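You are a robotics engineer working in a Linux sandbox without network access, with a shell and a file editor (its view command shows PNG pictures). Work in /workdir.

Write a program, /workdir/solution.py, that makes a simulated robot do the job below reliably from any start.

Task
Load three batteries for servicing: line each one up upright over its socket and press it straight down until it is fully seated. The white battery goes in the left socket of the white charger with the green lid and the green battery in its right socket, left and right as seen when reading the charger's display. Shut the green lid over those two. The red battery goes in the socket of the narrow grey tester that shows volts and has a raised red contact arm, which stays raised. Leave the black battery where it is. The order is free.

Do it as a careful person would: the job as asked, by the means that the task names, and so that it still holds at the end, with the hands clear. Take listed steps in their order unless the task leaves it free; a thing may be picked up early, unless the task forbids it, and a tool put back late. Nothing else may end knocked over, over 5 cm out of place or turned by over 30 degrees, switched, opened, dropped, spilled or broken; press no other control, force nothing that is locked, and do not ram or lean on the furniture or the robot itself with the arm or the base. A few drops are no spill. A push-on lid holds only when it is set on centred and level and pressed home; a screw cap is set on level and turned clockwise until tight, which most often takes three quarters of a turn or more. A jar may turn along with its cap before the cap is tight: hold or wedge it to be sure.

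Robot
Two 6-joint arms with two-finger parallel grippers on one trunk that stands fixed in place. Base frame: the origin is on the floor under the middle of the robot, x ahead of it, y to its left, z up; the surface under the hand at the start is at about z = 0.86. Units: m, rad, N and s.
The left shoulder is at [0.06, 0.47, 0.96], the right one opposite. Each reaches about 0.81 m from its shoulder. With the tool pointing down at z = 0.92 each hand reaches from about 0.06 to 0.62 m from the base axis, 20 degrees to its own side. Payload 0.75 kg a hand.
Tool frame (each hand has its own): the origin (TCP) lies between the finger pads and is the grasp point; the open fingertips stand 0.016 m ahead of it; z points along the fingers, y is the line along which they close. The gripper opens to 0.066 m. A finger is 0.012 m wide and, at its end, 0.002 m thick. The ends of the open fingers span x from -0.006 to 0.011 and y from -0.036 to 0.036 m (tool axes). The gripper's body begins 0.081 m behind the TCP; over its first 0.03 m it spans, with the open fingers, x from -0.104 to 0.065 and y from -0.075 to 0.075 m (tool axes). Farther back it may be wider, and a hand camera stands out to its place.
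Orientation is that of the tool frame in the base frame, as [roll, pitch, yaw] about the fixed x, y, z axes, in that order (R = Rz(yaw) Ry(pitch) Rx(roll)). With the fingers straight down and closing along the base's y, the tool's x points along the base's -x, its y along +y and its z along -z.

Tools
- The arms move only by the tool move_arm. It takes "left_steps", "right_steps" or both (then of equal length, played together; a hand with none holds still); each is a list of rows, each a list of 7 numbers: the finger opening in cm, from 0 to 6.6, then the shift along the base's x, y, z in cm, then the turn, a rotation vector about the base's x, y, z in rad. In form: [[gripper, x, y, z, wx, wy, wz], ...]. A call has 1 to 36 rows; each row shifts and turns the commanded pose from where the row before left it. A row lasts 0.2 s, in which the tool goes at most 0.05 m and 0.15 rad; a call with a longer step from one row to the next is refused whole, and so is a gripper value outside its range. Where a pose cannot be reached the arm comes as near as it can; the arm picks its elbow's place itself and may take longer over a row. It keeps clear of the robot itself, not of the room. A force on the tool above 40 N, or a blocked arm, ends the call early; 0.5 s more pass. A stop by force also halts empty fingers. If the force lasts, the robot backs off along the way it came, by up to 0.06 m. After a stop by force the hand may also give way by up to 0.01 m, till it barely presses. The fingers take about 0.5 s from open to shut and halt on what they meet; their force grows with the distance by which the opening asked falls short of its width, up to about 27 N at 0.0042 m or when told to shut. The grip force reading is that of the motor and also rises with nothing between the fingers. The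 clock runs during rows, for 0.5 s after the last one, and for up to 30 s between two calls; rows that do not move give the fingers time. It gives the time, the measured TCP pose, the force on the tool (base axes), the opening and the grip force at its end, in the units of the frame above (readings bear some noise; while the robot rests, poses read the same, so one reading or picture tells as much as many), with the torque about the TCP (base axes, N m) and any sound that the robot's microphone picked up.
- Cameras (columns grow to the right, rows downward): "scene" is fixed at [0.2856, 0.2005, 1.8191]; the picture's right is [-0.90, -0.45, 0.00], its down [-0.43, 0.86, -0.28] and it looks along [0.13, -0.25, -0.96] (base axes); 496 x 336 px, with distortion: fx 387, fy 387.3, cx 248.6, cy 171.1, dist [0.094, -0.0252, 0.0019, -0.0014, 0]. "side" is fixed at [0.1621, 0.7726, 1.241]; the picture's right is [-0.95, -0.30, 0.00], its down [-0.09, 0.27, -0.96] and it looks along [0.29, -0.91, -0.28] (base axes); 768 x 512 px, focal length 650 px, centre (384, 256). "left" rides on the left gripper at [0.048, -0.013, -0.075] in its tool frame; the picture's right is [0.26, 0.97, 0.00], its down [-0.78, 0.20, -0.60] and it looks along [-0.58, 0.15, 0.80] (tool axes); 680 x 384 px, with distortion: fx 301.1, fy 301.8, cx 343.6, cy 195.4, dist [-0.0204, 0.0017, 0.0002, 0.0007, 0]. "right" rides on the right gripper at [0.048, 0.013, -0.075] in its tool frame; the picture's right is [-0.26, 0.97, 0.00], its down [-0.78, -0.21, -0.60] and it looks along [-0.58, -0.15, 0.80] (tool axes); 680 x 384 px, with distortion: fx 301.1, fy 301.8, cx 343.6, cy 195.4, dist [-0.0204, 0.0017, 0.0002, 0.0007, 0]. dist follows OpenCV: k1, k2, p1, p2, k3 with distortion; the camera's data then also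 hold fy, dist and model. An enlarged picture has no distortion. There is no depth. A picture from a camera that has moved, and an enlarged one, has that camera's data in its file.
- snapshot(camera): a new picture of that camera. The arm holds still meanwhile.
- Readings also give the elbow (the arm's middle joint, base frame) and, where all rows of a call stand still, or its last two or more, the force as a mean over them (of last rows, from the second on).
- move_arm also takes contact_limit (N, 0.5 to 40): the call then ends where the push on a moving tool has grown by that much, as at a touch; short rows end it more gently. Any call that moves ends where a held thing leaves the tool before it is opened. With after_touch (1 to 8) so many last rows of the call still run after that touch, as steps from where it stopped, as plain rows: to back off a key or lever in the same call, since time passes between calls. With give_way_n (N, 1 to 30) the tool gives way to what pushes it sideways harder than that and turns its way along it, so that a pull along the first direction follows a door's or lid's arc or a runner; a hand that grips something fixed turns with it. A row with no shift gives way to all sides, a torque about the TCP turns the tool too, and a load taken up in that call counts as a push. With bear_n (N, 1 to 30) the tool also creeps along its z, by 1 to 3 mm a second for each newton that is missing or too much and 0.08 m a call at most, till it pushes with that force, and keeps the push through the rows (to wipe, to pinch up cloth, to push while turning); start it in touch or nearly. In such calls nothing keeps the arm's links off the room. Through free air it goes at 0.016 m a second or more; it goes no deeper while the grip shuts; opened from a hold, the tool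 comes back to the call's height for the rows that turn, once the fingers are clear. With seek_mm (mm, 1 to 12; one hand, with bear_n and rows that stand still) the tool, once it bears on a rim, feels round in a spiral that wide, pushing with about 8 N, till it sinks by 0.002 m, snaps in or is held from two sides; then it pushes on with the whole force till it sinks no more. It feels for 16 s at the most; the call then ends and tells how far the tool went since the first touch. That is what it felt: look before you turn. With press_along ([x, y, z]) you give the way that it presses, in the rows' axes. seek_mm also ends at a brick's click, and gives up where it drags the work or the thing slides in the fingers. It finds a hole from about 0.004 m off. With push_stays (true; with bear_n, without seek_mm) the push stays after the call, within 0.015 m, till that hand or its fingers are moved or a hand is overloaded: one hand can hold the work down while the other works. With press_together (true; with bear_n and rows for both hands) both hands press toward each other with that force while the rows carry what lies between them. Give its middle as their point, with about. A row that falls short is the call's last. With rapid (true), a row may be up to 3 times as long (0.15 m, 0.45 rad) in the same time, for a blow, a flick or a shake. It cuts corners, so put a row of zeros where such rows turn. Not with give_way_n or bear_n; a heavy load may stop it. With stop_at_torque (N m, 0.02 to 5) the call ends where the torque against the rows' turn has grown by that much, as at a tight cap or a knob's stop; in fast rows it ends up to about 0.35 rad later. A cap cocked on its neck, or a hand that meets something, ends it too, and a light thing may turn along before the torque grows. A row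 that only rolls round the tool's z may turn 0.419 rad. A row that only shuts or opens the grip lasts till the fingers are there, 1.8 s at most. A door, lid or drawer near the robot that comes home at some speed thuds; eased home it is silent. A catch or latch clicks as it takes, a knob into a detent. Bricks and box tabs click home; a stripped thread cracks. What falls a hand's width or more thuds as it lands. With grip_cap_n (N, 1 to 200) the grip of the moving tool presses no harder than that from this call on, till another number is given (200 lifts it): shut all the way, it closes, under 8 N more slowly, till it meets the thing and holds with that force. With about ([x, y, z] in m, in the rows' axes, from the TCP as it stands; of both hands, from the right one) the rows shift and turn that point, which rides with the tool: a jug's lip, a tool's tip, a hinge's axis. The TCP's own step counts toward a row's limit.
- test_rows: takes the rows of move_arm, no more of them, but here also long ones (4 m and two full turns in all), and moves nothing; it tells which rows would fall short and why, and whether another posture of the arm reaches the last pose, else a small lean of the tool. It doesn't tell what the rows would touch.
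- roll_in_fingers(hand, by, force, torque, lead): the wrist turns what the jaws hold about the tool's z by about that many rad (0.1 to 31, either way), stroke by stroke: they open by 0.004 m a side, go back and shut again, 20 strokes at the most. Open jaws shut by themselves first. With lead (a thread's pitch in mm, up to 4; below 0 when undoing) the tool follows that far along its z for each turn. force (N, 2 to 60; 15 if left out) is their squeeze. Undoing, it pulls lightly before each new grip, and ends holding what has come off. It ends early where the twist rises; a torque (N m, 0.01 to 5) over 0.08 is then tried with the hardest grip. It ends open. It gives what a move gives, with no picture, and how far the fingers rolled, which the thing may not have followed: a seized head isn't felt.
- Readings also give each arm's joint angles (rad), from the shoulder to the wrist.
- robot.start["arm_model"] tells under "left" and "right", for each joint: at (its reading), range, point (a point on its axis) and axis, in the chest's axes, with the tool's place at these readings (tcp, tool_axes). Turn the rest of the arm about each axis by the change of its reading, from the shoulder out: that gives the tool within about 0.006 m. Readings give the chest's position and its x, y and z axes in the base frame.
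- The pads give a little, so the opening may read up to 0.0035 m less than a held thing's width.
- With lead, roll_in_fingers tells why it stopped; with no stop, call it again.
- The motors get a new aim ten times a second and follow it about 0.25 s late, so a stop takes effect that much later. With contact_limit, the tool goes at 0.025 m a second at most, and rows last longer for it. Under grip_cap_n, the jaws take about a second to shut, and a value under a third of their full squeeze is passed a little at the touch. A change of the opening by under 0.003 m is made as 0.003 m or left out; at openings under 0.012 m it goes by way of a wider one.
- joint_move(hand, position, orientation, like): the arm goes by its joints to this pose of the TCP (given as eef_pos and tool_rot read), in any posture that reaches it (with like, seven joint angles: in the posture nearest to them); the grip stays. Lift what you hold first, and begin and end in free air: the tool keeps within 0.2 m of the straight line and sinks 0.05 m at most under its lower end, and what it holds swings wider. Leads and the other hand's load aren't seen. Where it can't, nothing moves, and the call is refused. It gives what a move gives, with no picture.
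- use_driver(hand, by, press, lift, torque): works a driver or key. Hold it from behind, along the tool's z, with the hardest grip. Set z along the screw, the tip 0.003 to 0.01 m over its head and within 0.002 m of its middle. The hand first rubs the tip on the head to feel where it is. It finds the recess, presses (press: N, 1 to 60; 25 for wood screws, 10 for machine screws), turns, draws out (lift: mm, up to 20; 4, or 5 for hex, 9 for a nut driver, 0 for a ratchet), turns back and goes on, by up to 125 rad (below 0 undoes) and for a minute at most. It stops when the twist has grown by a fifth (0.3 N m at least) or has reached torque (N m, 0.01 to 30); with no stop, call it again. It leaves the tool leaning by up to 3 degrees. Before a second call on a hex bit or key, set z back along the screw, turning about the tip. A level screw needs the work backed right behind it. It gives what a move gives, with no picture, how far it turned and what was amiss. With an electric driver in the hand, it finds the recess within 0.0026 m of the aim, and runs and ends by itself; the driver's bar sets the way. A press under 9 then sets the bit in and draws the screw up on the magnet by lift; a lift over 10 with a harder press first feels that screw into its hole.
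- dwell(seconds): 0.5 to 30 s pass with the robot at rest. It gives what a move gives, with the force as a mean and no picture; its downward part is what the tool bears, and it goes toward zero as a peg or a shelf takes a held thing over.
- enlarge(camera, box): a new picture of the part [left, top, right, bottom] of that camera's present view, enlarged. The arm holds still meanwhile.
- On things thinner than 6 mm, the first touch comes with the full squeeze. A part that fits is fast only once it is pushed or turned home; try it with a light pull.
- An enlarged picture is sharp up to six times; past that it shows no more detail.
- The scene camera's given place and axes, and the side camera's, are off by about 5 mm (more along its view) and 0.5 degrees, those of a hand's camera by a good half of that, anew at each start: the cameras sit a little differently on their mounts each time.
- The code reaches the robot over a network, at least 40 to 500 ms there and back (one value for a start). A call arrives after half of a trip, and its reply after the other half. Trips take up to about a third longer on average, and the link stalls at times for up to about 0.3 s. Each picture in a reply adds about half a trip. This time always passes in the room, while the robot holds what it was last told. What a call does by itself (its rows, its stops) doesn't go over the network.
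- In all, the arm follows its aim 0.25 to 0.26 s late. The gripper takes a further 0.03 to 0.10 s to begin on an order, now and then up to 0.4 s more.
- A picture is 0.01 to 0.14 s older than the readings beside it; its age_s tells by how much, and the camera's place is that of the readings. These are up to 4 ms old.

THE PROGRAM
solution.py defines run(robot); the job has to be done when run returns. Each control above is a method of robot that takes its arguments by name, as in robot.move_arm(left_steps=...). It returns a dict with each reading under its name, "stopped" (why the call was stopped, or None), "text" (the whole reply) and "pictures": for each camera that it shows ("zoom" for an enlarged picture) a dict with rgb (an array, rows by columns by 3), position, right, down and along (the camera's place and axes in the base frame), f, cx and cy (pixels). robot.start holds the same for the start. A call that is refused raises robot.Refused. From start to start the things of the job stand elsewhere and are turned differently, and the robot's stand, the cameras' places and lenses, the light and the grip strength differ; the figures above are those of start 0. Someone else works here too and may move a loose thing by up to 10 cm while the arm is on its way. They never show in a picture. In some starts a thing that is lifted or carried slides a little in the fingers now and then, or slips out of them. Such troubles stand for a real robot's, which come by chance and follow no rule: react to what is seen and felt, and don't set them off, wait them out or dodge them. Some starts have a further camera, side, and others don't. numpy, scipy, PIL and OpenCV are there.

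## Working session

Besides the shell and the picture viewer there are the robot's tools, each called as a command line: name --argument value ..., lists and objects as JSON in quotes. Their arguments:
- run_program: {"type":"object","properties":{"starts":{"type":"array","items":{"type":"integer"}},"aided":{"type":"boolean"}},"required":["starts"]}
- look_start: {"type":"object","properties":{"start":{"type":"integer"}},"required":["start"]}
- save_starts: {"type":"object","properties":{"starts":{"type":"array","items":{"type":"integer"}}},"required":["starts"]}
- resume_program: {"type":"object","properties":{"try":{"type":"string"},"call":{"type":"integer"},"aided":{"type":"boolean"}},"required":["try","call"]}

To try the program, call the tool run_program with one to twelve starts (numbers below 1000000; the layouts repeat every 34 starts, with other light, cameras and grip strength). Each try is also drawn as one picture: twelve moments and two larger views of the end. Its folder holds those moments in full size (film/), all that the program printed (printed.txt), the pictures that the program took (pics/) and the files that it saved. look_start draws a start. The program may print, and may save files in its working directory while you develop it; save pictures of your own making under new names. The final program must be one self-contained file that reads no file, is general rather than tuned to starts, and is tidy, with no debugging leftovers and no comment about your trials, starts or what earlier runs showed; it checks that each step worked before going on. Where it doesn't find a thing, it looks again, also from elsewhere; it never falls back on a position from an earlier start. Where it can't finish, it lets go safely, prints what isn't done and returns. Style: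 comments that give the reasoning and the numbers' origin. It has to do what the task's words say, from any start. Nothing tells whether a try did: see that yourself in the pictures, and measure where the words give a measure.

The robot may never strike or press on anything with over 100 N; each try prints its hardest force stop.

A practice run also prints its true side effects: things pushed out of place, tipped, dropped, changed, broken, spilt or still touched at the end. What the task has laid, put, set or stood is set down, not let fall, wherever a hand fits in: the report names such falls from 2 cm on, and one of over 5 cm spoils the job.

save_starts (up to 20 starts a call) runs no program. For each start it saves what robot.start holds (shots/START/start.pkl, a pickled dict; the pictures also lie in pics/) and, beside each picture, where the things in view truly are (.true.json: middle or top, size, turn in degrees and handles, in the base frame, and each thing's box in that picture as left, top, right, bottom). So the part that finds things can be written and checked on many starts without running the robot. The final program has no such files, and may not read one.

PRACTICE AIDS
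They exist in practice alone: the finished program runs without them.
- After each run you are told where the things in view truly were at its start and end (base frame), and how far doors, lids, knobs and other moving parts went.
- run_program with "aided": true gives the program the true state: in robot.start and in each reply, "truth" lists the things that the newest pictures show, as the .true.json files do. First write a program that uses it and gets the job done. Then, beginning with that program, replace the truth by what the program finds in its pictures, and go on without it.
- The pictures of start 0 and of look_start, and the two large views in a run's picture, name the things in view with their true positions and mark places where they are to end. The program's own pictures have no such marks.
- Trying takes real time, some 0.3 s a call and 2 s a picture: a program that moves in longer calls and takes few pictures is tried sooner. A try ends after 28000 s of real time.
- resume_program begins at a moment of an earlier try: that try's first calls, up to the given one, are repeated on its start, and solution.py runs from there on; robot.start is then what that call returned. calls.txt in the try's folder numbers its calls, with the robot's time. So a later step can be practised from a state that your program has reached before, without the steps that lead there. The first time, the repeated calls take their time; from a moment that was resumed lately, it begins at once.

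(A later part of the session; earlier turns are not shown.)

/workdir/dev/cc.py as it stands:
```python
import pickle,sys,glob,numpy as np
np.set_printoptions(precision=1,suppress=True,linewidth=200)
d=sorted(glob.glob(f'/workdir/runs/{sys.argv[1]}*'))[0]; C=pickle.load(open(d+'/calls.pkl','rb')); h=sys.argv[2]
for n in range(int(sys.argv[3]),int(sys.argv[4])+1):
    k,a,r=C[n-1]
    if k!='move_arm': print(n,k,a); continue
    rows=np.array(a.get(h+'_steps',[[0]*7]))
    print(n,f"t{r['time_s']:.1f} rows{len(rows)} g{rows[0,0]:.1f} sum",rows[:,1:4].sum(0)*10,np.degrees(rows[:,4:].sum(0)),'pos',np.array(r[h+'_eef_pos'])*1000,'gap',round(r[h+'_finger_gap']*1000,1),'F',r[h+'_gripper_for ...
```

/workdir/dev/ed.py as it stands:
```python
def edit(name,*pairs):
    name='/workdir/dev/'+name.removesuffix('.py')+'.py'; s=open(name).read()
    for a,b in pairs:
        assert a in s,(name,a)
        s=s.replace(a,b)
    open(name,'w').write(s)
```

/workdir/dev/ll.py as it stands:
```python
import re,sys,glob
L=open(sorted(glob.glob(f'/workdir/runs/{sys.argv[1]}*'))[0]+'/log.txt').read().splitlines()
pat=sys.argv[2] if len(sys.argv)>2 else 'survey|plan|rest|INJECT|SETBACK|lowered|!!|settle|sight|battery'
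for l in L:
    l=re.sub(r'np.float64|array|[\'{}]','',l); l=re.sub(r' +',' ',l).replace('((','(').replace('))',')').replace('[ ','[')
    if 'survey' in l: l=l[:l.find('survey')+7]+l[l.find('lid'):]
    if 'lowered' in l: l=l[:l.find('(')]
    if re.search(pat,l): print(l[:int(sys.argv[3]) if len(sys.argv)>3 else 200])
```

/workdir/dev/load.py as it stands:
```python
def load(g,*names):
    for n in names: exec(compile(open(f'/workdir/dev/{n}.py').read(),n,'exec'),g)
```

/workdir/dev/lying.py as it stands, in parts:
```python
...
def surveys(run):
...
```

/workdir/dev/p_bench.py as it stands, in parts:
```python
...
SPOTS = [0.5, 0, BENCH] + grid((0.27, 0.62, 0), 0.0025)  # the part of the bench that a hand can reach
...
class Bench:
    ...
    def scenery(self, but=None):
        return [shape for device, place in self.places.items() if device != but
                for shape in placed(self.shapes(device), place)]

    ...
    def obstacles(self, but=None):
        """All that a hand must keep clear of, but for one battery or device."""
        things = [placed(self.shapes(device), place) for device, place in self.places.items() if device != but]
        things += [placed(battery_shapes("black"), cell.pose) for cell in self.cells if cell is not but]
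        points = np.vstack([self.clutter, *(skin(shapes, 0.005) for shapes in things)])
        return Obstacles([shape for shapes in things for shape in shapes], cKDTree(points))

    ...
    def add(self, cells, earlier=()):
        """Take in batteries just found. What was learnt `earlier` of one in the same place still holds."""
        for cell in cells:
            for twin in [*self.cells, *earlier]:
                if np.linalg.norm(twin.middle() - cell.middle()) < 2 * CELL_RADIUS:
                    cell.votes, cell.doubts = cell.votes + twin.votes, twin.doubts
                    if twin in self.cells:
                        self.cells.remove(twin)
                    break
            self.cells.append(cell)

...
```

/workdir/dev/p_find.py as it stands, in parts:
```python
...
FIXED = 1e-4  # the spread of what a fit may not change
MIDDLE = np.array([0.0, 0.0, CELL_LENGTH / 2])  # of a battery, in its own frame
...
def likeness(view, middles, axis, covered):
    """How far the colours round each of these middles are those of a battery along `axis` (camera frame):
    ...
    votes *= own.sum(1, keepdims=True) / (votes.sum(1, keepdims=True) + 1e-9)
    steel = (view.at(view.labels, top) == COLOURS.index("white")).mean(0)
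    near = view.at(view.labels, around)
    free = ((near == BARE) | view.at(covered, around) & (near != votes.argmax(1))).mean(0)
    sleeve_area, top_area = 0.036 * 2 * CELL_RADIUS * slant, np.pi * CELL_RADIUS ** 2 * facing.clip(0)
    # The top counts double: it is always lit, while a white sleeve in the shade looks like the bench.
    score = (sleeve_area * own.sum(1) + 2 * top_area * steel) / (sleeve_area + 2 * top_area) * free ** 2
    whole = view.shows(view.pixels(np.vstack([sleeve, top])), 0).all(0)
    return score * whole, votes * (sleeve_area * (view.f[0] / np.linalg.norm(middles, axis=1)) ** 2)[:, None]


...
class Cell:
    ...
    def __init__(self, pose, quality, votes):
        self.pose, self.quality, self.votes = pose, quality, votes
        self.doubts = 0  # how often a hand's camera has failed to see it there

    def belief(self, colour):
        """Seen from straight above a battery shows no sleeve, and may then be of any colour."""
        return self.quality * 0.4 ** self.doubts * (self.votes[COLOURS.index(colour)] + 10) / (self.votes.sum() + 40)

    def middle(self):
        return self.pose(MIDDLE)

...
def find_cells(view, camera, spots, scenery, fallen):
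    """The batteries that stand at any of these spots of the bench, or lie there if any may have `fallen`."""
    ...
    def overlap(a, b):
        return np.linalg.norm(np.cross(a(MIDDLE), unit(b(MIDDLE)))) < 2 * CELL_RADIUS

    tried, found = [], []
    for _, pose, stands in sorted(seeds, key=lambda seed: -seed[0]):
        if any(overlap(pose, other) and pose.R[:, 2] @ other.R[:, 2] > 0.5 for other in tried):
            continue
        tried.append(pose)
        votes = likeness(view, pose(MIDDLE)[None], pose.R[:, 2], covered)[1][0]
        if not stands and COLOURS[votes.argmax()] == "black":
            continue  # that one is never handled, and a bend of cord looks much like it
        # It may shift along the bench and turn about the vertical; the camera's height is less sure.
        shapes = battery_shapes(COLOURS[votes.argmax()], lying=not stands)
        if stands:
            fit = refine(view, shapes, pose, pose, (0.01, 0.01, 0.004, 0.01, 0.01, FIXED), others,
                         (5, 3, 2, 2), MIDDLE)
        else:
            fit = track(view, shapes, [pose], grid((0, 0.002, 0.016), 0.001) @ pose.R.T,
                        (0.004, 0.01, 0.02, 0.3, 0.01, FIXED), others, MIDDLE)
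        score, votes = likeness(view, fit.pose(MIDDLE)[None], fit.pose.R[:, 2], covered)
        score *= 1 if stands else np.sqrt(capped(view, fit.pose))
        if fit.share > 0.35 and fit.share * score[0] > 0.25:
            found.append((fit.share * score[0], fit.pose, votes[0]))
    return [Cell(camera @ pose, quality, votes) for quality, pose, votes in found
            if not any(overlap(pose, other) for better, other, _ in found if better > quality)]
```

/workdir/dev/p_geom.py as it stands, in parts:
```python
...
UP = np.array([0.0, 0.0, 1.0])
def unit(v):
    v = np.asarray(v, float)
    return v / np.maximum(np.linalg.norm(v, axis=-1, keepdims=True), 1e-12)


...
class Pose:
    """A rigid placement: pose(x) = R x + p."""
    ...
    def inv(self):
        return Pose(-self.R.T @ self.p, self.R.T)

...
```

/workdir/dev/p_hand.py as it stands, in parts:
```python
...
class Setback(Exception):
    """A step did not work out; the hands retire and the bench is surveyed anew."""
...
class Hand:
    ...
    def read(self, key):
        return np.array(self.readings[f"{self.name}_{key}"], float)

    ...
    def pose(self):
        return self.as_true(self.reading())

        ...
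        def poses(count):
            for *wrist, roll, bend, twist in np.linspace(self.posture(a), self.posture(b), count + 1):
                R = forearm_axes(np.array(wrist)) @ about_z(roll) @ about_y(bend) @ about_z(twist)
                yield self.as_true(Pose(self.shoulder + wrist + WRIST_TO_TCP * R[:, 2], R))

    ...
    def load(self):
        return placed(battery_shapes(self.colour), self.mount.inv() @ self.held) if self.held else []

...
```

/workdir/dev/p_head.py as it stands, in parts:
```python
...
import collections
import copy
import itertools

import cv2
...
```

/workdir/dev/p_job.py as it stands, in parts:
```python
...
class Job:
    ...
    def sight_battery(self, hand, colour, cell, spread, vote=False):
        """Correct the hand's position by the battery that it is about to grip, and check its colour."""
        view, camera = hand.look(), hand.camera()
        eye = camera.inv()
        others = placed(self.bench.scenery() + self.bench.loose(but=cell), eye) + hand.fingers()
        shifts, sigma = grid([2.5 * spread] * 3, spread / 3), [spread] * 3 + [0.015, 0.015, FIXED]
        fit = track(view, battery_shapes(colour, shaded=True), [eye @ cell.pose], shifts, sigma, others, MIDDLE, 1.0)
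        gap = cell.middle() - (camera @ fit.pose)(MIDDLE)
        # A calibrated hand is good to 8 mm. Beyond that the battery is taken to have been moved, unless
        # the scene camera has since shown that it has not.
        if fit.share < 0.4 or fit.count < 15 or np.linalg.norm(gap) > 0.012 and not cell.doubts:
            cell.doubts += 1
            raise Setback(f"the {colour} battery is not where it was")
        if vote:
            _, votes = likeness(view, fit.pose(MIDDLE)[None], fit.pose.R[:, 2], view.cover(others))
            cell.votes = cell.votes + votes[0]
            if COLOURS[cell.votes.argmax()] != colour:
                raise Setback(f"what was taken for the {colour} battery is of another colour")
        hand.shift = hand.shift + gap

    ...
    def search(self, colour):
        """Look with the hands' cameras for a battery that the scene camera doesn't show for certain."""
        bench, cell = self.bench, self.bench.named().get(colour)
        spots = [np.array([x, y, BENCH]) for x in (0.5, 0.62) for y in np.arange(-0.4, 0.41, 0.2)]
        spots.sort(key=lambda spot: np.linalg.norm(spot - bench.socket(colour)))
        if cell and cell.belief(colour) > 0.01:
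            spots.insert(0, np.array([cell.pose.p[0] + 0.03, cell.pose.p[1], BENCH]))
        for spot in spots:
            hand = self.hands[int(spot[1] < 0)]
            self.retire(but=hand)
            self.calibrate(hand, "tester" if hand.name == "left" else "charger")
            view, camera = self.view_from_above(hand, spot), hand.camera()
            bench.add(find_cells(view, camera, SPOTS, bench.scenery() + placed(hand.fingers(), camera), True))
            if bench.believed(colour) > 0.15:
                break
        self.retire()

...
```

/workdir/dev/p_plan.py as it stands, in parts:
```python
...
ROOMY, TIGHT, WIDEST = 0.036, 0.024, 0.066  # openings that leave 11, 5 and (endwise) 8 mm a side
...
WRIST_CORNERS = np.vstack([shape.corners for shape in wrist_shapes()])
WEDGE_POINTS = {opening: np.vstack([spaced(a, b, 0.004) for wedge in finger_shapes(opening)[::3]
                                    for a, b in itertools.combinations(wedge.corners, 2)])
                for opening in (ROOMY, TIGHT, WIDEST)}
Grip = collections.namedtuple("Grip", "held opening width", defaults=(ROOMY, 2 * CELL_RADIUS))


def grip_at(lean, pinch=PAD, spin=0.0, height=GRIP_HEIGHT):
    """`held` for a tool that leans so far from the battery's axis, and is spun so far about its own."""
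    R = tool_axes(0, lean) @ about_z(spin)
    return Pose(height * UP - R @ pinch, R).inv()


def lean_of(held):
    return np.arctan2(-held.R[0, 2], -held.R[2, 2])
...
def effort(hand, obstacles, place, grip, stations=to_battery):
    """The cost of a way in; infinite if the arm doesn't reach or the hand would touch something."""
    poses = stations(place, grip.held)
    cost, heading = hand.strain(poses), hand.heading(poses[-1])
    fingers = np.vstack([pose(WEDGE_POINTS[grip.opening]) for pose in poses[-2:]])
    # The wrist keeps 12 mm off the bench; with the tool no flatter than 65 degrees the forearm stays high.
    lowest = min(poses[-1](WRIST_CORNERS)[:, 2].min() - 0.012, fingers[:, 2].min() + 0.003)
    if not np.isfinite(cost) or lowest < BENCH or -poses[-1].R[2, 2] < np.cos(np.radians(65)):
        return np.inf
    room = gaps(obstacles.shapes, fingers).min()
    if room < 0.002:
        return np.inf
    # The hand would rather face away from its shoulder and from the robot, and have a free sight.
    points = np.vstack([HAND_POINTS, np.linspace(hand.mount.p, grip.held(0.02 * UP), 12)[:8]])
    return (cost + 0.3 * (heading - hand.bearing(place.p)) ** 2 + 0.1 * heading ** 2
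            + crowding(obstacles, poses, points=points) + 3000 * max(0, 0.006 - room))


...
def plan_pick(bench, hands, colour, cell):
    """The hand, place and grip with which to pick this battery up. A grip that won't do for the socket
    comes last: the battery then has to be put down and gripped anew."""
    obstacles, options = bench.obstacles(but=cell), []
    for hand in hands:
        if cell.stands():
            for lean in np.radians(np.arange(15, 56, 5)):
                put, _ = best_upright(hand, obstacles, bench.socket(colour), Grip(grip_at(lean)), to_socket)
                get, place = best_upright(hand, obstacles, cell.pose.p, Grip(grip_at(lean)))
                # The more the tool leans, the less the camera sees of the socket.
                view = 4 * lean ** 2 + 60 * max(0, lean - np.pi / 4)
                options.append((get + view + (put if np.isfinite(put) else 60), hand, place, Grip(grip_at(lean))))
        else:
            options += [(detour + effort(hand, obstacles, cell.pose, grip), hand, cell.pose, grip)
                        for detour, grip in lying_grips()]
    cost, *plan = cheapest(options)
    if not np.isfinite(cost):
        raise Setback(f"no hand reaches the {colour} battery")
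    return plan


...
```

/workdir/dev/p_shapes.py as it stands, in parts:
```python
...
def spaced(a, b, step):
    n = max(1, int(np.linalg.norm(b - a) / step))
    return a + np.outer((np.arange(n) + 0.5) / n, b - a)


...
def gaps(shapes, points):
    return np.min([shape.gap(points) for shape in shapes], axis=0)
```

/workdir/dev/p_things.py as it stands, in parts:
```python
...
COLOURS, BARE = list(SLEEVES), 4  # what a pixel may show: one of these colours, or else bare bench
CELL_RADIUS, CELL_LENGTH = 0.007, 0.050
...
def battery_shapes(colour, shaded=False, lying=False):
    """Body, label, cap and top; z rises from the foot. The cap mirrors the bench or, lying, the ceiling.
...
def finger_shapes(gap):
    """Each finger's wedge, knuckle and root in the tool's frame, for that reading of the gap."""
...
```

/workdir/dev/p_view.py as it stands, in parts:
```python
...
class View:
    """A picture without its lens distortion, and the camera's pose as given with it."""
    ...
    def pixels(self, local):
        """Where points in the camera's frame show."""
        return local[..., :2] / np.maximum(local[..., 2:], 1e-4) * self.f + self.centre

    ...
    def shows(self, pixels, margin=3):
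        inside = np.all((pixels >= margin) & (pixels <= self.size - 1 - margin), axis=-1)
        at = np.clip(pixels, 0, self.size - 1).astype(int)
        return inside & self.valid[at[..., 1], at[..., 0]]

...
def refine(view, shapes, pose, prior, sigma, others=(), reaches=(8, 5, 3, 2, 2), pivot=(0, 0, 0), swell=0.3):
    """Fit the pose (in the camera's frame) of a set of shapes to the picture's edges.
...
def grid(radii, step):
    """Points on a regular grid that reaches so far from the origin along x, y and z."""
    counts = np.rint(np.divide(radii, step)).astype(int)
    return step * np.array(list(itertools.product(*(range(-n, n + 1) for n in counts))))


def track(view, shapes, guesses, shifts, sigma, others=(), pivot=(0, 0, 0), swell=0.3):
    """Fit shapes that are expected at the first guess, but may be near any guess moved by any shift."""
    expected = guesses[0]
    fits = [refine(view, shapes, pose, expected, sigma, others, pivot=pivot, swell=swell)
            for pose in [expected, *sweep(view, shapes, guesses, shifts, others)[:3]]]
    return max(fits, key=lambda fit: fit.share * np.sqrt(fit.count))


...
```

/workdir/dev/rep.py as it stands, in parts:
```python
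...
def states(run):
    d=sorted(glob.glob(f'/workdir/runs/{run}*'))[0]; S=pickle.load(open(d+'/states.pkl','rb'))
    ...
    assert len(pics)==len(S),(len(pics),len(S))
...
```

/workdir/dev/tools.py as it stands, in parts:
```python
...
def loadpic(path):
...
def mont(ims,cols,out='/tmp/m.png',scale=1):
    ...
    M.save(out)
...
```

```bash
cd /workdir/dev && cat > x4.py <<'E'
from rep import *
d='/workdir/runs/023_start4'
S=pickle.load(open(d+'/surveys.pkl','rb')); b=Bench(None); n0=sorted(S)[0]; b.places={k:Pose(*p) for k,p in S[n0]['places'].items()}
P=np.array([.3835,-.2555,.885]); ims=[]
for f in sorted(glob.glob(d+'/pics/*.png'),key=lambda f:int(os.path.basename(f).split('_')[0])):
    if 'zoom' not in f: continue
    v=View(loadpic(f)); px=v.pixels(v.given.inv()(P))
    if v.shows(px,35):
        cs=[c for c in find_cells(v,v.given,SPOTS,b.scenery(),True) if np.linalg.norm(c.middle()-P)<.02]
        print(os.path.basename(f),px.round(),[(round(c.quality,2),c.votes.round(),c.pose.p.round(4)) for c in cs])
        x,y=px.astype(int); lab=np.array([[255,255,255],[0,255,0],[255,0,0],[0,0,0],[180,140,80]])[v.labels]
        if len(ims)<4: ims+= [cv2.resize(im[y-32:y+32,x-32:x+32].astype(np.uint8),None,fx=5,fy=5,interpolation=cv2.INTER_NEAREST) for im in (v.rgb,lab)]
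        if int(os.path.basename(f).split('_')[0])>200: break
print(v.given.p)
mont(ims,4)
E
python3 x4.py
```

```text
008_zoom.png [274. 272.] [(np.float64(0.32), array([107.,   0.,   0.,   0.]), array([ 0.3855, -0.2543,  0.8599]))]
016_zoom.png [144.  37.] [(np.float64(0.33), array([109.,   0.,   0.,   0.]), array([ 0.3855, -0.2543,  0.8599]))]
045_zoom.png [274. 221.] [(np.float64(0.4), array([35.,  0.,  0.,  0.]), array([ 0.3838, -0.2517,  0.86  ]))]
109_zoom.png [278. 229.] [(np.float64(0.38), array([107.,   0.,   0.,   0.]), array([ 0.3831, -0.2559,  0.8599]))]
141_zoom.png [274. 221.] [(np.float64(0.36), array([107.,   0.,   0.,   0.]), array([ 0.3831, -0.2558,  0.8599]))]
206_zoom.png [274. 221.] [(np.float64(0.36), array([107.,   0.,   0.,   0.]), array([ 0.3831, -0.2558,  0.8599]))]
[ 0.3464 -0.2029  1.8257]
```

View /tmp/m.png

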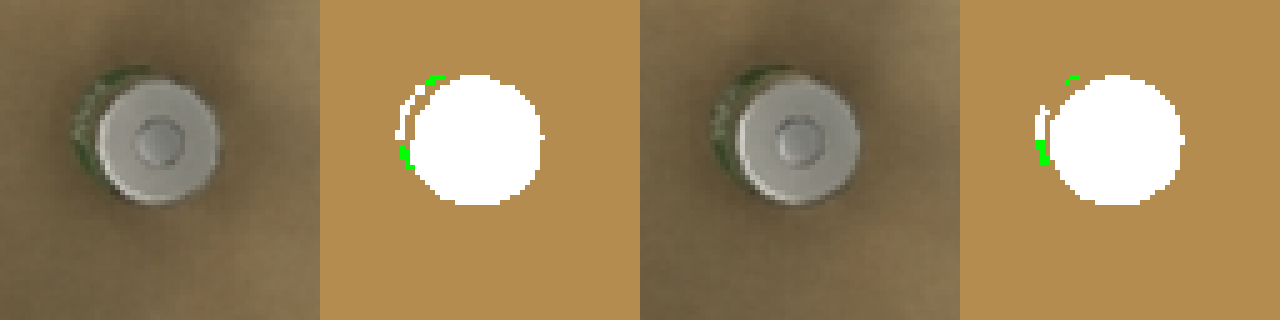

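```bash
cd /workdir/dev && python3 ll.py 023_start1 '^\[(27[89]|2[89].|30.)\]' 170 | tail -12; python3 cc.py 023_start1 right 279 296 | cut -c1-150; python3 - <<'E'
from rep import *
S=pickle.load(open('/workdir/runs/023_start1/states.pkl','rb'))
for n in sorted(S):
    if 270<n<320: print(n,[ (t['centre'],t.get('tilt')) for t in S[n]['truth'] if t['name']=='alkaline battery' and t['centre'][0]<.4])
S=states('023_start1'); mont([S[n][1] for n in S if 278<n<300][:4],2)
E
```

```text
[278] survey lid 100 [red, white] green: ([418.8, -85.7]), 0.68, LYING), black: ([331.1, -21.5]), 0.78, ) 2
[278] plan green right lean 55 heading 150 open 0.036 at 43 LYING
[281] battery green 5 0.80/54 [-0.5 1.3 -1.1] pad-axis [-65.8 40.8 84.9]
[283] battery green 0.87/74 [-0. -0.2 0.2] pad-axis [-49.6 29.1 34.6]
[285] battery green 0.87/102 [-0.3 -0.2 0.5] pad-axis [-41.6 23.2 5.9]
[289] load green 0.87/100 d=[0.7 -0.5 0.1] r=[0.6 0.1 -0.9] est mid-sock [-163.3 -43.4 36.2] lean [-50.2 27.7] err [-0.3 -1.4 0.2] tilt 90
[297] sight right charger 0.72/136 d=[0.8 -0.5 -0.5] r=[0.4 -0.3 -0. ]
[297] load green 0.84/95 d=[-0.3 1.1 0.6] r=[-0.6 -0.5 0.8] est mid-sock [-58.2 -1.7 63.3] lean [-0.6 -1.1] err [-0.2 0.3 -0.7] tilt 1
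[300] sight right charger 0.80/131 d=[-0.4 -0.1 0.1] r=[0.1 0.1 0. ]
[300] load green 0.83/95 d=[0.1 0. -0.1] r=[-0.1 -0. 0.1] est mid-sock [-25.6 -1.3 57.1] lean [0.2 -0. ] err [-0.6 -0.3 0.1] tilt 1
[303] sight right charger 0.76/136 d=[0.2 -0.5 -0.3] r=[-0. -0.1 -0. ]
[303] load green 0.79/94 d=[-0.1 -0.1 0.3] r=[0. -0. -0.] est mid-sock [1.4 -1.1 55.4] lean [-0.2 -0. ] err [0.4 -0.1 0.4] tilt 1
279 t401.9 rows14 g3.6 sum [ 236.6  155.4 -173.4] [-35.4  -9.2  70.4] pos [351.9 -45.7 967.7] gap 36.0 F 0.0 [-8.1, -17.5, -1.5] 
280 t403.0 rows3 g3.6 sum [  3.9   2.2 -12.4] [ 0.1 -1.3  0.4] pos [356.9 -42.2 958.6] gap 36.0 F 0.0 [0.6, 1.9, 5.3] 
281 snapshot {'camera': 'right'}
282 t405.6 rows9 g3.6 sum [ 16.4 -11.9 -52.3] [-0.4 -0.3 -0.2] pos [373.5 -53.3 908. ] gap 36.0 F 0.1 [-0.2, 2.0, 5.8] 
283 snapshot {'camera': 'right'}
284 t407.6 rows5 g3.6 sum [  9.   -5.6 -28.9] [-0.1  0.3  0.1] pos [382.  -58.9 878.8] gap 36.0 F 0.1 [-1.0, 3.2, 5.7] 
285 snapshot {'camera': 'right'}
286 t409.4 rows4 g0.0 sum [0. 0. 0.] [0. 0. 0.] pos [382.3 -59.6 877.7] gap 12.6 F 20.1 [-6.7, -14.4, 3.5] 
287 t411.6 rows8 g0.0 sum [-0.3 -0.2 50.1] [ 0.   0.1 -0.1] pos [381.9 -62.8 901.3] gap 12.6 F 20.2 [0.8, 0.9, -8.7] 
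288 t413.1 rows5 g0.0 sum [ 0.1  3.  26.5] [ 2.4 -1.2 -0. ] pos [383.5 -59.2 928.2] gap 12.6 F 20.2 [4.3, 6.4, -7.1] 
289 snapshot {'camera': 'right'}
290 t415.4 rows4 g0.0 sum [-0.3 -0.2 41.9] [ 0.   0.  -0.1] pos [384.  -58.7 970.6] gap 12.6 F 19.8 [1.1, 2.0, -8.7] 
291 t423.2 rows36 g0.0 sum [109.5  22.5   4.7] [105.2 -45.7 -88. ] pos [490.9 -34.1 995.4] gap 12.6 F 20.2 [-4.0, -4.7, 2.0] 
292 t424.8 rows5 g0.0 sum [9.1 3.8 0.8] [13.8 -1.9 -7.1] pos [500.6 -30.8 996.6] gap 12.6 F 20.2 [-5.2, -8.6, 2.0] 
293 t425.9 rows3 g0.0 sum [  2.   -1.6 -20.5] [ 0.8 -1.1  3.1] pos [504.  -31.3 968.5] gap 12.6 F 20.0 [4.6, 9.8, 2.2] 
294 t426.9 rows2 g0.0 sum [-1.4 -1.1  7.6] [0.3 0.1 0.5] pos [502.9 -32.  963.5] gap 12.6 F 19.7 [10.2, 18.3, -3.0] 
295 t428.0 rows3 g0.0 sum [-0.3 -0.4 12.6] [ 0.9 -0.5 -0.1] pos [502.4 -32.4 968.9] gap 12.6 F 20.2 [7.8, 12.7, -5.2] 
296 t429.0 rows2 g0.0 sum [0.2 0.  7.2] [ 0.7 -0.5 -0.3] pos [502.9 -33.  975. ] gap 12.6 F 19.7 [5.6, 8.8, -7.2] 
281 [([0.34, -0.02, 0.885], 0)]
283 [([0.34, -0.02, 0.885], 0)]
285 [([0.34, -0.02, 0.885], 0)]
289 [([0.314, -0.039, 0.867], 90)]
297 [([0.314, -0.039, 0.867], 90)]
300 [([0.314, -0.039, 0.867], 90)]
303 [([0.314, -0.039, 0.867], 90)]
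```

View /tmp/m.png

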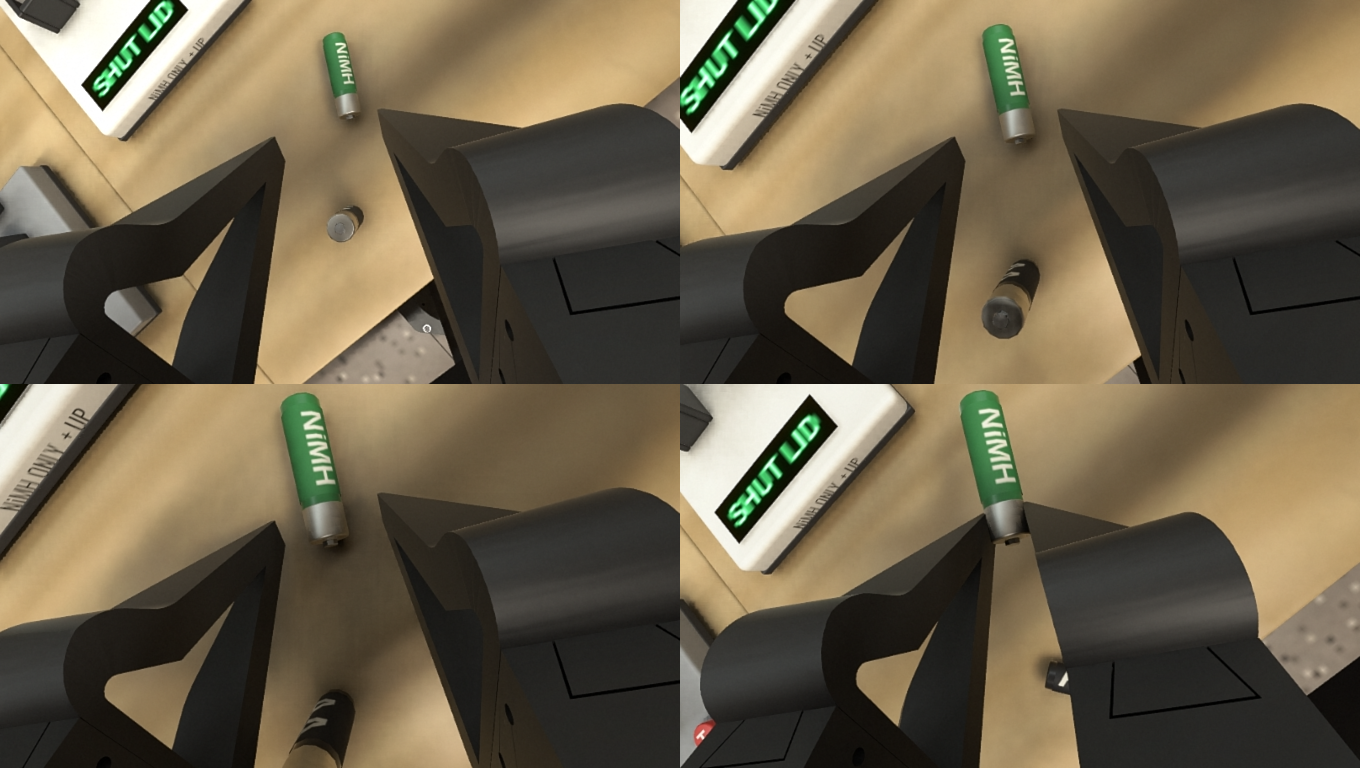

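```bash
cd /workdir/dev && python3 cc.py 023_start6 right 127 130 | cut -c1-210; cd ../runs; grep -l "left the tool" */log.txt | tr '\n' ' '; echo; python3 - <<'E'
import glob,re,numpy as np
for f in sorted(glob.glob('/workdir/runs/0*/log.txt')):
    L=open(f).read().splitlines(); prev=''
    for l in L:
        m=re.match(r'\[(\d+)\] load (\w+) .*?d=\[([^\]]*)\].*est mid-sock \[([^\]]*)\]',l)
        if m:
            d=np.array(m[3].split(),float)
            if d[2]>2.5 and np.linalg.norm(d)>4 and not (pd[2]<-2.5): print(f.split('/')[-2],m[1],m[2],d,m[4],l[l.find('err'):][:30] if 'err' in l else '')
            pd=d
        elif 'plan' in l: pd=np.zeros(3)
E
```

```text
127 t269.0 rows5 g3.6 sum [  4.6   9.6 -26.6] [ 0.3 -0.   0.5] pos [ 331.4 -264.7  875. ] gap 36.0 F 0.0 [2.2, -0.9, 5.3] 
128 snapshot {'camera': 'right'}
129 t271.9 rows4 g0.0 sum [0. 0. 0.] [0. 0. 0.] pos [ 331.  -264.7  874.1] gap 12.5 F 32.5 [0.8, -0.7, 4.4] 
130 t275.0 rows8 g0.0 sum [ 0.7 -1.2 49.7] [-0.3 -0.1 -0.3] pos [ 326.5 -268.9  911.6] gap 0.0 F 25.9 [-2.0, 1.2, -1.5] stopped in row 8 (right hand): the held thing left the tool;
021_start11/log.txt 022_start30/log.txt 023_start6/log.txt 
015_start851 120 red [-0.8 -0.6  5.1]   1.3 169.4  48.9 err [-0.7  1.4  0.9] tilt 2
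019_start796870 105 green [ 7.3 -0.3 10.8] -131.9  -67.8   40.1 
023_start13 295 white [-4.4 -0.7  5.2]  2.9 -1.  55.5 err [-0.1 -0.   0.5] tilt 7
```

```bash
cd /workdir/dev && cp -r . /tmp/dev_before && cat > t_vote.py <<'E'
import sys; from rep import *
import re
from multiprocessing import Pool
def one(d):
    S=pickle.load(open(d+'/surveys.pkl','rb')); n0=sorted(S)[0]; b=Bench(None); b.places={k:Pose(*p) for k,p in S[n0]['places'].items()}
    st=pickle.load(open(d+'/states.pkl','rb')); ref={c:p[0] for c,p in st[sorted(st)[-0]]['cells'].items()}
    fs=sorted(glob.glob(d+'/pics/*.png'),key=lambda f:int(os.path.basename(f).split('_')[0])); fs=[f for f in fs if not os.path.basename(f).startswith('000')]
    out=[]; seen=set()
    for f in fs:
        if 'left' in f or 'right' in f: break
        if 'zoom' not in f: continue
        v=View(loadpic(f))
        for c in find_cells(v,v.given,SPOTS,b.scenery(),False):
            k=min(ref,key=lambda k:np.linalg.norm(ref[k]-c.pose.p)); e=np.linalg.norm(ref[k]-c.pose.p)
            if e>.012: k='FALSE'
            elif k in seen: continue
            seen.add(k); ray=unit(c.pose.p-v.given.p); w=.036*np.hypot(*ray[:2])*v.f[0]/np.linalg.norm(c.pose.p-v.given.p)
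            out.append((os.path.basename(d),k,round(w,1),round(c.quality,2),c.votes.round(),round(c.belief(k),2) if k!='FALSE' else 0,round(e*1000,1)))
    return out+[(os.path.basename(d),k,-1,0,0,0,0) for k in ref if k not in seen]
ds=[d for d in sorted(glob.glob('/workdir/runs/0*')) if os.path.exists(d+'/surveys.pkl') and d.split('/')[-1][:3] in ('015','016','019','020','021','022','023') and pickle.load(open(d+'/surveys.pkl','rb'))]
with Pool(2) as p: R=sum(p.map(one,ds),[])
print(len(ds),len(R),'quality',np.percentile([r[3] for r in R if r[1]!='FALSE'],[0,5,25,50]))
for r in sorted(R,key=lambda r:r[2]):
    if r[5]<.3: print(*r)
E
time python3 t_vote.py
```

```text
multiprocessing.pool.RemoteTraceback: 
"""
Traceback (most recent call last):
  File "/workdir/dev/t_vote.py", line 6, in one
    st=pickle.load(open(d+'/states.pkl','rb')); ref={c:p[0] for c,p in st[sorted(st)[-0]]['cells'].items()}
                                                                          ~~~~~~^^^^
TypeError: 'NoneType' object is not iterable
"""

The above exception was the direct cause of the following exception:

Traceback (most recent call last):
  File "/workdir/dev/t_vote.py", line 21, in <module>
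    with Pool(2) as p: R=sum(p.map(one,ds),[])
                             ~~~~~^^^^^^^^
TypeError: 'NoneType' object is not iterable

real	0m30.703s
user	0m57.672s
sys	0m1.401s
```

```bash
cd /workdir/dev && sed -i "s#and pickle.load(open(d+'/surveys.pkl','rb'))\]#and pickle.load(open(d+'/surveys.pkl','rb')) and pickle.load(open(d+'/states.pkl','rb')) and '021_' not in d]#" t_vote.py && time python3 t_vote.py
```

```text
25 101 quality [0.28  0.474 0.67  0.74 ]
019_start793970 red 2.3 0.68 [49.  0.  0.  0.] 0.08 0.0
023_start4 green 4.1 0.32 [107.   0.   0.   0.] 0.02 0.1
019_start796870 white 5.2 0.42 [0. 0. 0. 0.] 0.11 0.0
019_start793970 FALSE 10.6 0.28 [48.  0.  0. 50.] 0 134.0
019_start508757 white 10.7 0.4 [12.  0.  0.  0.] 0.17 0.1
022_start2 red 13.2 0.28 [  0.   0. 171.   0.] 0.24 0.0
019_start793970 FALSE 15.8 0.3 [ 3.  0.  0. 68.] 0 109.4
real	0m29.561s
user	0m56.163s
sys	0m1.449s
```

```bash
cd /workdir/dev && python3 - <<'E'
from ed import edit
edit('p_find',
('''    return score * whole, votes * (sleeve_area * (view.f[0] / np.linalg.norm(middles, axis=1)) ** 2)[:, None]
''','''    # Blur and the error of the fit spoil 3 pixels at either end of the sleeve: from straight above, all of it.
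    scale = view.f[0] / np.linalg.norm(middles, axis=1)
    return score * whole, votes * ((0.036 * slant * scale - 6).clip(0) * 2 * CELL_RADIUS * scale)[:, None]
'''),
('''        votes = likeness(view, pose(MIDDLE)[None], pose.R[:, 2], covered)[1][0]
        if not stands and COLOURS[votes.argmax()] == "black":
            continue  # that one is never handled, and a bend of cord looks much like it
        # It may shift along the bench and turn about the vertical; the camera's height is less sure.
        shapes = battery_shapes(COLOURS[votes.argmax()], lying=not stands)
        if stands:
            fit = refine(view, shapes, pose, pose, (0.01, 0.01, 0.004, 0.01, 0.01, FIXED), others,
                         (5, 3, 2, 2), MIDDLE)
        else:
            fit = track(view, shapes, [pose], grid((0, 0.002, 0.016), 0.001) @ pose.R.T,
                        (0.004, 0.01, 0.02, 0.3, 0.01, FIXED), others, MIDDLE)
''','''        colour = COLOURS[likeness(view, pose(MIDDLE)[None], pose.R[:, 2], covered)[1].argmax()]
        # It may shift along the bench and turn about the vertical; the camera's height is less sure.
        if stands:
            fits = [refine(view, battery_shapes(sleeve), pose, pose, (0.01, 0.01, 0.004, 0.01, 0.01, FIXED), others,
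                           (5, 3, 2, 2), MIDDLE) for sleeve in COLOURS]
            fit = max(fits, key=lambda fit: fit.share)
        elif colour != "black":
            fit = track(view, battery_shapes(colour, lying=True), [pose], grid((0, 0.002, 0.016), 0.001) @ pose.R.T,
                        (0.004, 0.01, 0.02, 0.3, 0.01, FIXED), others, MIDDLE)
        else:
            continue  # that one is never handled, and a bend of cord looks much like it
'''))
edit('p_bench',
('''        """Take in batteries just found. What was learnt `earlier` of one in the same place still holds."""''',
'''        """Take in batteries just found. What was learnt `earlier` of one in the same place still holds.
        Votes are not summed, since the same view only repeats its own errors."""'''),
('cell.votes, cell.doubts = cell.votes + twin.votes, twin.doubts','cell.votes, cell.doubts = np.maximum(cell.votes, twin.votes), twin.doubts'))
edit('p_job',('cell.votes = cell.votes + votes[0]','cell.votes = np.maximum(cell.votes, votes[0])'))
E
time python3 t_vote.py
```

```text
25 105 quality [0.28 0.48 0.67 0.74]
019_start282762 FALSE 0.9 0.87 [0. 0. 0. 0.] 0 141.3
020_start3 white 2.0 0.81 [0. 0. 0. 0.] 0.2 0.1
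019_start793970 red 2.1 0.74 [0. 0. 0. 0.] 0.19 2.4
023_start4 black 2.6 0.73 [0. 0. 0. 0.] 0.18 0.0
023_start4 green 3.9 0.63 [0. 0. 0. 0.] 0.16 3.4
019_start661844 white 4.0 0.61 [0. 0. 0. 0.] 0.15 0.0
019_start796870 white 5.2 0.42 [0. 0. 0. 0.] 0.11 0.0
019_start54454 white 5.3 0.49 [0. 0. 0. 0.] 0.12 0.2
019_start965857 white 5.5 0.68 [0. 0. 0. 0.] 0.17 0.0
023_start28 green 5.7 0.71 [0. 0. 0. 0.] 0.18 0.1
023_start4 white 6.2 0.55 [5. 0. 0. 0.] 0.18 0.1
019_start621910 red 6.4 0.58 [ 0.  0. 15.  0.] 0.26 0.1
019_start661844 green 6.9 0.63 [ 0. 10.  0.  0.] 0.25 0.0
019_start661844 black 8.1 0.68 [ 5.  0.  0. 13.] 0.28 0.0
019_start796870 black 8.8 0.49 [ 0.  0.  0. 18.] 0.24 0.0
019_start965857 FALSE 9.9 0.3 [0. 0. 0. 5.] 0 120.6
019_start965857 FALSE 9.9 0.31 [0. 0. 0. 5.] 0 120.7
019_start793970 FALSE 10.6 0.28 [22.  0.  0. 23.] 0 134.0
019_start508757 white 10.7 0.4 [6. 0. 0. 0.] 0.14 0.1
022_start2 red 13.2 0.28 [ 0.  0. 96.  0.] 0.22 0.0
019_start793970 FALSE 15.8 0.28 [ 1.  0.  0. 55.] 0 109.3
019_start793970 FALSE 15.8 0.3 [ 2.  0.  0. 44.] 0 109.4
real	0m54.452s
user	1m44.211s
sys	0m1.672s
```

```bash
cd /workdir/dev && cat > x5.py <<'E'
from rep import *
ims=[]
for run in ('019_start282762','019_start965857','019_start793970'):
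    d='/workdir/runs/'+run
    S=pickle.load(open(d+'/surveys.pkl','rb')); n0=sorted(S)[0]; b=Bench(None); b.places={k:Pose(*p) for k,p in S[n0]['places'].items()}
    st=pickle.load(open(d+'/states.pkl','rb')); ref={c:p[0] for c,p in st[sorted(st)[0]]['cells'].items()}; print(run,ref)
    fs=sorted(glob.glob(d+'/pics/*.png'),key=lambda f:int(os.path.basename(f).split('_')[0])); fs=[f for f in fs if not os.path.basename(f).startswith('000')]
    for f in fs:
        if 'left' in f or 'right' in f: break
        if 'zoom' not in f: continue
        v=View(loadpic(f))
        for c in find_cells(v,v.given,SPOTS,b.scenery(),False):
            if min(np.linalg.norm(p-c.pose.p) for p in ref.values())>.012:
                x,y=np.clip(v.pixels(v.given.inv()(c.middle())).astype(int),60,v.size-60); print(c.pose.p,c.quality)
                ims.append(cv2.resize(v.rgb[y-60:y+60,x-60:x+60].astype(np.uint8),None,fx=2,fy=2))
mont(ims,6)
E
python3 x5.py; grep -m2 survey ../runs/019_start282762/log.txt | sed 's/.*lid//; s/np.float64//g; s/array//g'
```

```text
019_start282762 {'white': array([0.4124, 0.0392, 0.86  ]), 'green': array([ 0.4857, -0.1876,  0.8601]), 'red': array([0.4537, 0.284 , 0.8597])}
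[ 0.3298 -0.0756  0.8601] 0.8717004418459016
019_start965857 {'white': array([ 0.357 , -0.0085,  0.8598]), 'green': array([ 0.3741, -0.1269,  0.8601]), 'red': array([0.3666, 0.3113, 0.8599]), 'black': array([ 0.3331, -0.0702,  0.86  ])}
[0.4764 0.0092 0.8602] 0.3008972855367638
[0.4764 0.0094 0.8602] 0.3122800291014349
019_start793970 {'white': array([ 0.3878, -0.0326,  0.8599]), 'green': array([ 0.4544, -0.18  ,  0.8598]), 'red': array([0.4622, 0.2595, 0.8599]), 'black': array([ 0.3442, -0.132 ,  0.8599])}
[ 0.4966 -0.043   0.86  ] 0.28177153455390647
[ 0.4967 -0.0432  0.86  ] 0.30146313386616996
[0.393  0.1012 0.8602] 0.28219189372980097
 100 [] {'white': (([412.4,  39.2]), 0.64, ''), 'green': (([ 485.7, -187.6]), 0.76, ''), 'red': (([453.7, 284. ]), 0.76, '')} 3
 100 ['white'] {'green': (([ 485.7, -187.7]), 0.78, ''), 'red': (([453.7, 284. ]), 0.76, '')} 2
```

View /tmp/m.png

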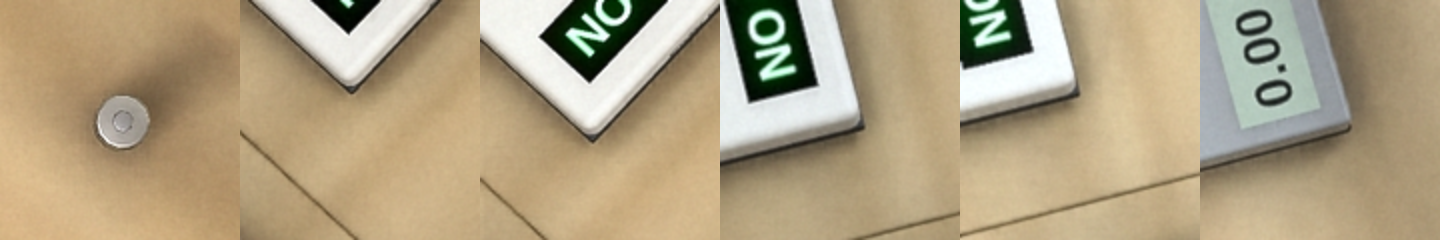

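```bash
cd /workdir/dev && python3 - <<'E'
from ed import edit
edit('p_find',
('''        if fit.share > 0.35 and fit.share * score[0] > 0.25:
''','''        # A device's corner looks a little like a battery, but one that would stand partly inside the device.
        if fit.share > 0.35 and fit.share * score[0] > 0.25 and gaps(others, fit.pose(0.012 * UP)) > 0.005:
'''))
edit('p_plan',
('''WEDGE_POINTS = {opening: np.vstack([spaced(a, b, 0.004) for wedge in finger_shapes(opening)[::3]
                                    for a, b in itertools.combinations(wedge.corners, 2)])
                for opening in (ROOMY, TIGHT, WIDEST)}
Grip = collections.namedtuple("Grip", "held opening width", defaults=(ROOMY, 2 * CELL_RADIUS))

''','''Grip = collections.namedtuple("Grip", "held opening width", defaults=(ROOMY, 2 * CELL_RADIUS))


@functools.cache
def finger_points(gap):
    """Points along the edges and across the faces of both fingers' wedges and roots."""
    return np.vstack([spaced(a, b, 0.005) for shape in finger_shapes(gap) if not isinstance(shape, Rod)
                      for a, b in itertools.combinations(shape.corners, 2)])

'''),
('''    fingers = np.vstack([pose(WEDGE_POINTS[grip.opening]) for pose in poses[-2:]])
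''','''    # The fingers need room on their way in, and to shut: their roots pass over what stands behind the grip.
    fingers = np.vstack([poses[-2](finger_points(grip.opening)), poses[-1](finger_points(grip.opening)),
                         poses[-1](finger_points(grip.width))])
'''),
('''    room = gaps(obstacles.shapes, fingers).min()
''','''    room = gaps(obstacles.shapes, fingers).min()
'''),
('''    if not np.isfinite(cost):
        raise Setback(f"no hand reaches the {colour} battery")
''','''    if not np.isfinite(cost):
        cell.doubts += 1  # it may be something else, so that looking on will find the real one
        raise Setback(f"no hand reaches the {colour} battery")
'''))
edit('p_head',('import copy\n','import copy\nimport functools\n'))
edit('p_job',
('''for x in (0.5, 0.62) for y in''','''for x in (0.41, 0.52, 0.63) for y in'''),
('''        if cell and cell.belief(colour) > 0.01:
''','''        if cell and cell.doubts < 3:
'''),
('''        """Look with the hands' cameras for a battery that the scene camera doesn't show for certain."""''',
'''        """Look with the hands' cameras for a battery that the scene camera doesn't show for certain.
        Each picture has a free sight of the 11 cm of bench before its spot."""'''))
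edit('p_find',("  # how often a hand's camera has failed to see it there","  # how often a hand has failed to see or to reach it there"))
E
python3 t_vote.py | grep -v "white\|green\|black"; cat t_plan2.py | head -40
```

```text
25 100 quality [0.28 0.48 0.67 0.74]
019_start282762 FALSE 0.9 0.87 [0. 0. 0. 0.] 0 141.3
019_start793970 red 2.1 0.74 [0. 0. 0. 0.] 0.19 2.4
019_start621910 red 6.4 0.58 [ 0.  0. 15.  0.] 0.26 0.1
022_start2 red 13.2 0.28 [ 0.  0. 96.  0.] 0.22 0.0
exec(open('/workdir/dev/rep.py').read())
def bench_of(d,k=1):
    F=sorted(glob.glob(d+'/pics/*scene.png'),key=lambda f:int(os.path.basename(f).split('_')[0]))
    st=list(pickle.load(open(d+'/states.pkl','rb')).values())[0]; j,h,v,c=rebuild(st,F[k]); j.bench.map_clutter(v); return j
def room(B,cell,poses,op): return gaps(B.obstacles(but=cell).shapes,np.vstack([p(WEDGE_POINTS[op]) for p in poses[-2:]])).min()*1000
def put(hand,P):
    hand.readings=dict(hand.readings); hand.readings[hand.name+'_eef_pos']=P.p; hand.readings[hand.name+'_tool_rot']=Rotation.from_matrix(P.R).as_euler('xyz')
def check_route(hand,B,a,b):
    put(hand,a); c=route(hand,B.obstacles(),b); sw=hand.swing(*c,.04); P=np.array([hand.posture(p) for p in sw])
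    st=max(max(np.linalg.norm(q.p-p.p),np.linalg.norm(turn_of(q.R@p.R.T))/3) for p,q in zip([c[0]]+sw,sw))
    pts=HAND_POINTS
    return f"h{(c[1].p[2]-BENCH)*100:.0f} n{len(sw)} s{st:.3f} span{np.linalg.norm(P[:,:3],axis=1).max():.3f} b{P[:,4].min():.1f}-{P[:,4].max():.1f} d{B.obstacles().points.query([p(pts) for p in sw])[0].min()*1000:.0f}"
if sys.argv[1]=='std':
  for d in sorted(glob.glob('/workdir/runs/01[45]*')):
    j=bench_of(d); B=j.bench; o=[]
    for col in ('white','green','red'):
        t=time.time(); cell=B.named()[col]; hand,place,g=plan_pick(B,j.hands,col,cell); tt=time.time()-t
        c,pl=best_upright(hand,B.obstacles(but=cell),B.socket(col),g,to_socket)
        r=f"{hand.name[0]}{np.degrees(lean_of(g.held)):.0f}/{np.degrees(hand.heading(place@g.held.inv())):.0f}>{np.degrees(hand.heading(pl@g.held.inv())):.0f} room {room(B,cell,to_battery(place,g.held),ROOMY):.0f},{room(B,cell,to_socket(pl,g.held),ROOMY):.0f}"
        B.cells.remove(cell); hand.held=g.held
        o.append(r+' '+check_route(hand,B,to_battery(place,g.held)[-1].shifted(.05*UP),to_socket(pl,g.held)[0])); hand.held=None
        B.seated.add(col)
    print(d[-8:],' | '.join(o),f'{tt:.1f}s',flush=True)
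elif sys.argv[1]=='ly':
  j=bench_of(glob.glob('/workdir/runs/'+sys.argv[2]+'*')[0]); B=j.bench
  cell=B.named()['white']; B.cells.remove(cell); c=B.places['charger'].p; rng=np.random.default_rng(1); n=0
  while n<int(sys.argv[3]):
        xy=rng.uniform([-.25,-.16],[.05,.3]); a=rng.uniform(0,360)
        cell=Cell(Pose(c+[*xy,CELL_RADIUS],about_z(np.radians(a))@about_y(np.pi/2))@Pose(-MIDDLE),1,np.eye(4)[0]*300)
        dist=B.obstacles().points.query(cell.pose(np.outer([0.005,.025,.045],UP)))[0].min()
        if dist<.006 or dist>.03 and rng.random()<.6 or gaps(B.scenery(),cell.middle()[None])[0]<0 or cell.middle()[0]<.31: continue
        n+=1; B.cells.append(cell); t=time.time(); o=f"{np.round(cell.middle()[:2],2)} {a:.0f} dist {dist*1000:.0f}"
        try:
            hand,place,g=plan_pick(B,j.hands,'white',cell); e=effort(hand,B.obstacles(but=cell),place,g); B.cells.remove(cell)
            o+=f" {hand.name[0]} lean {np.degrees(lean_of(g.held)):.0f} op {g.opening} at {g.held.inv()(TIP)[2]*1000:.0f} e{e:.0f}"
            hand.held,hand.colour=g.held,'white'; r=plan_rest(B,hand)
            o+=f" {'UP' if r.R[2,2]>.5 else 'lay'}({r.p[0]:.2f},{r.p[1]:.2f}) "+check_route(hand,B,to_battery(place,g.held)[-1].shifted(.05*UP),to_battery(r,g.held)[-1].shifted(.03*UP))
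        except Setback as e:
            o+=f' {e}'
            if cell in B.cells: B.cells.remove(cell)
```

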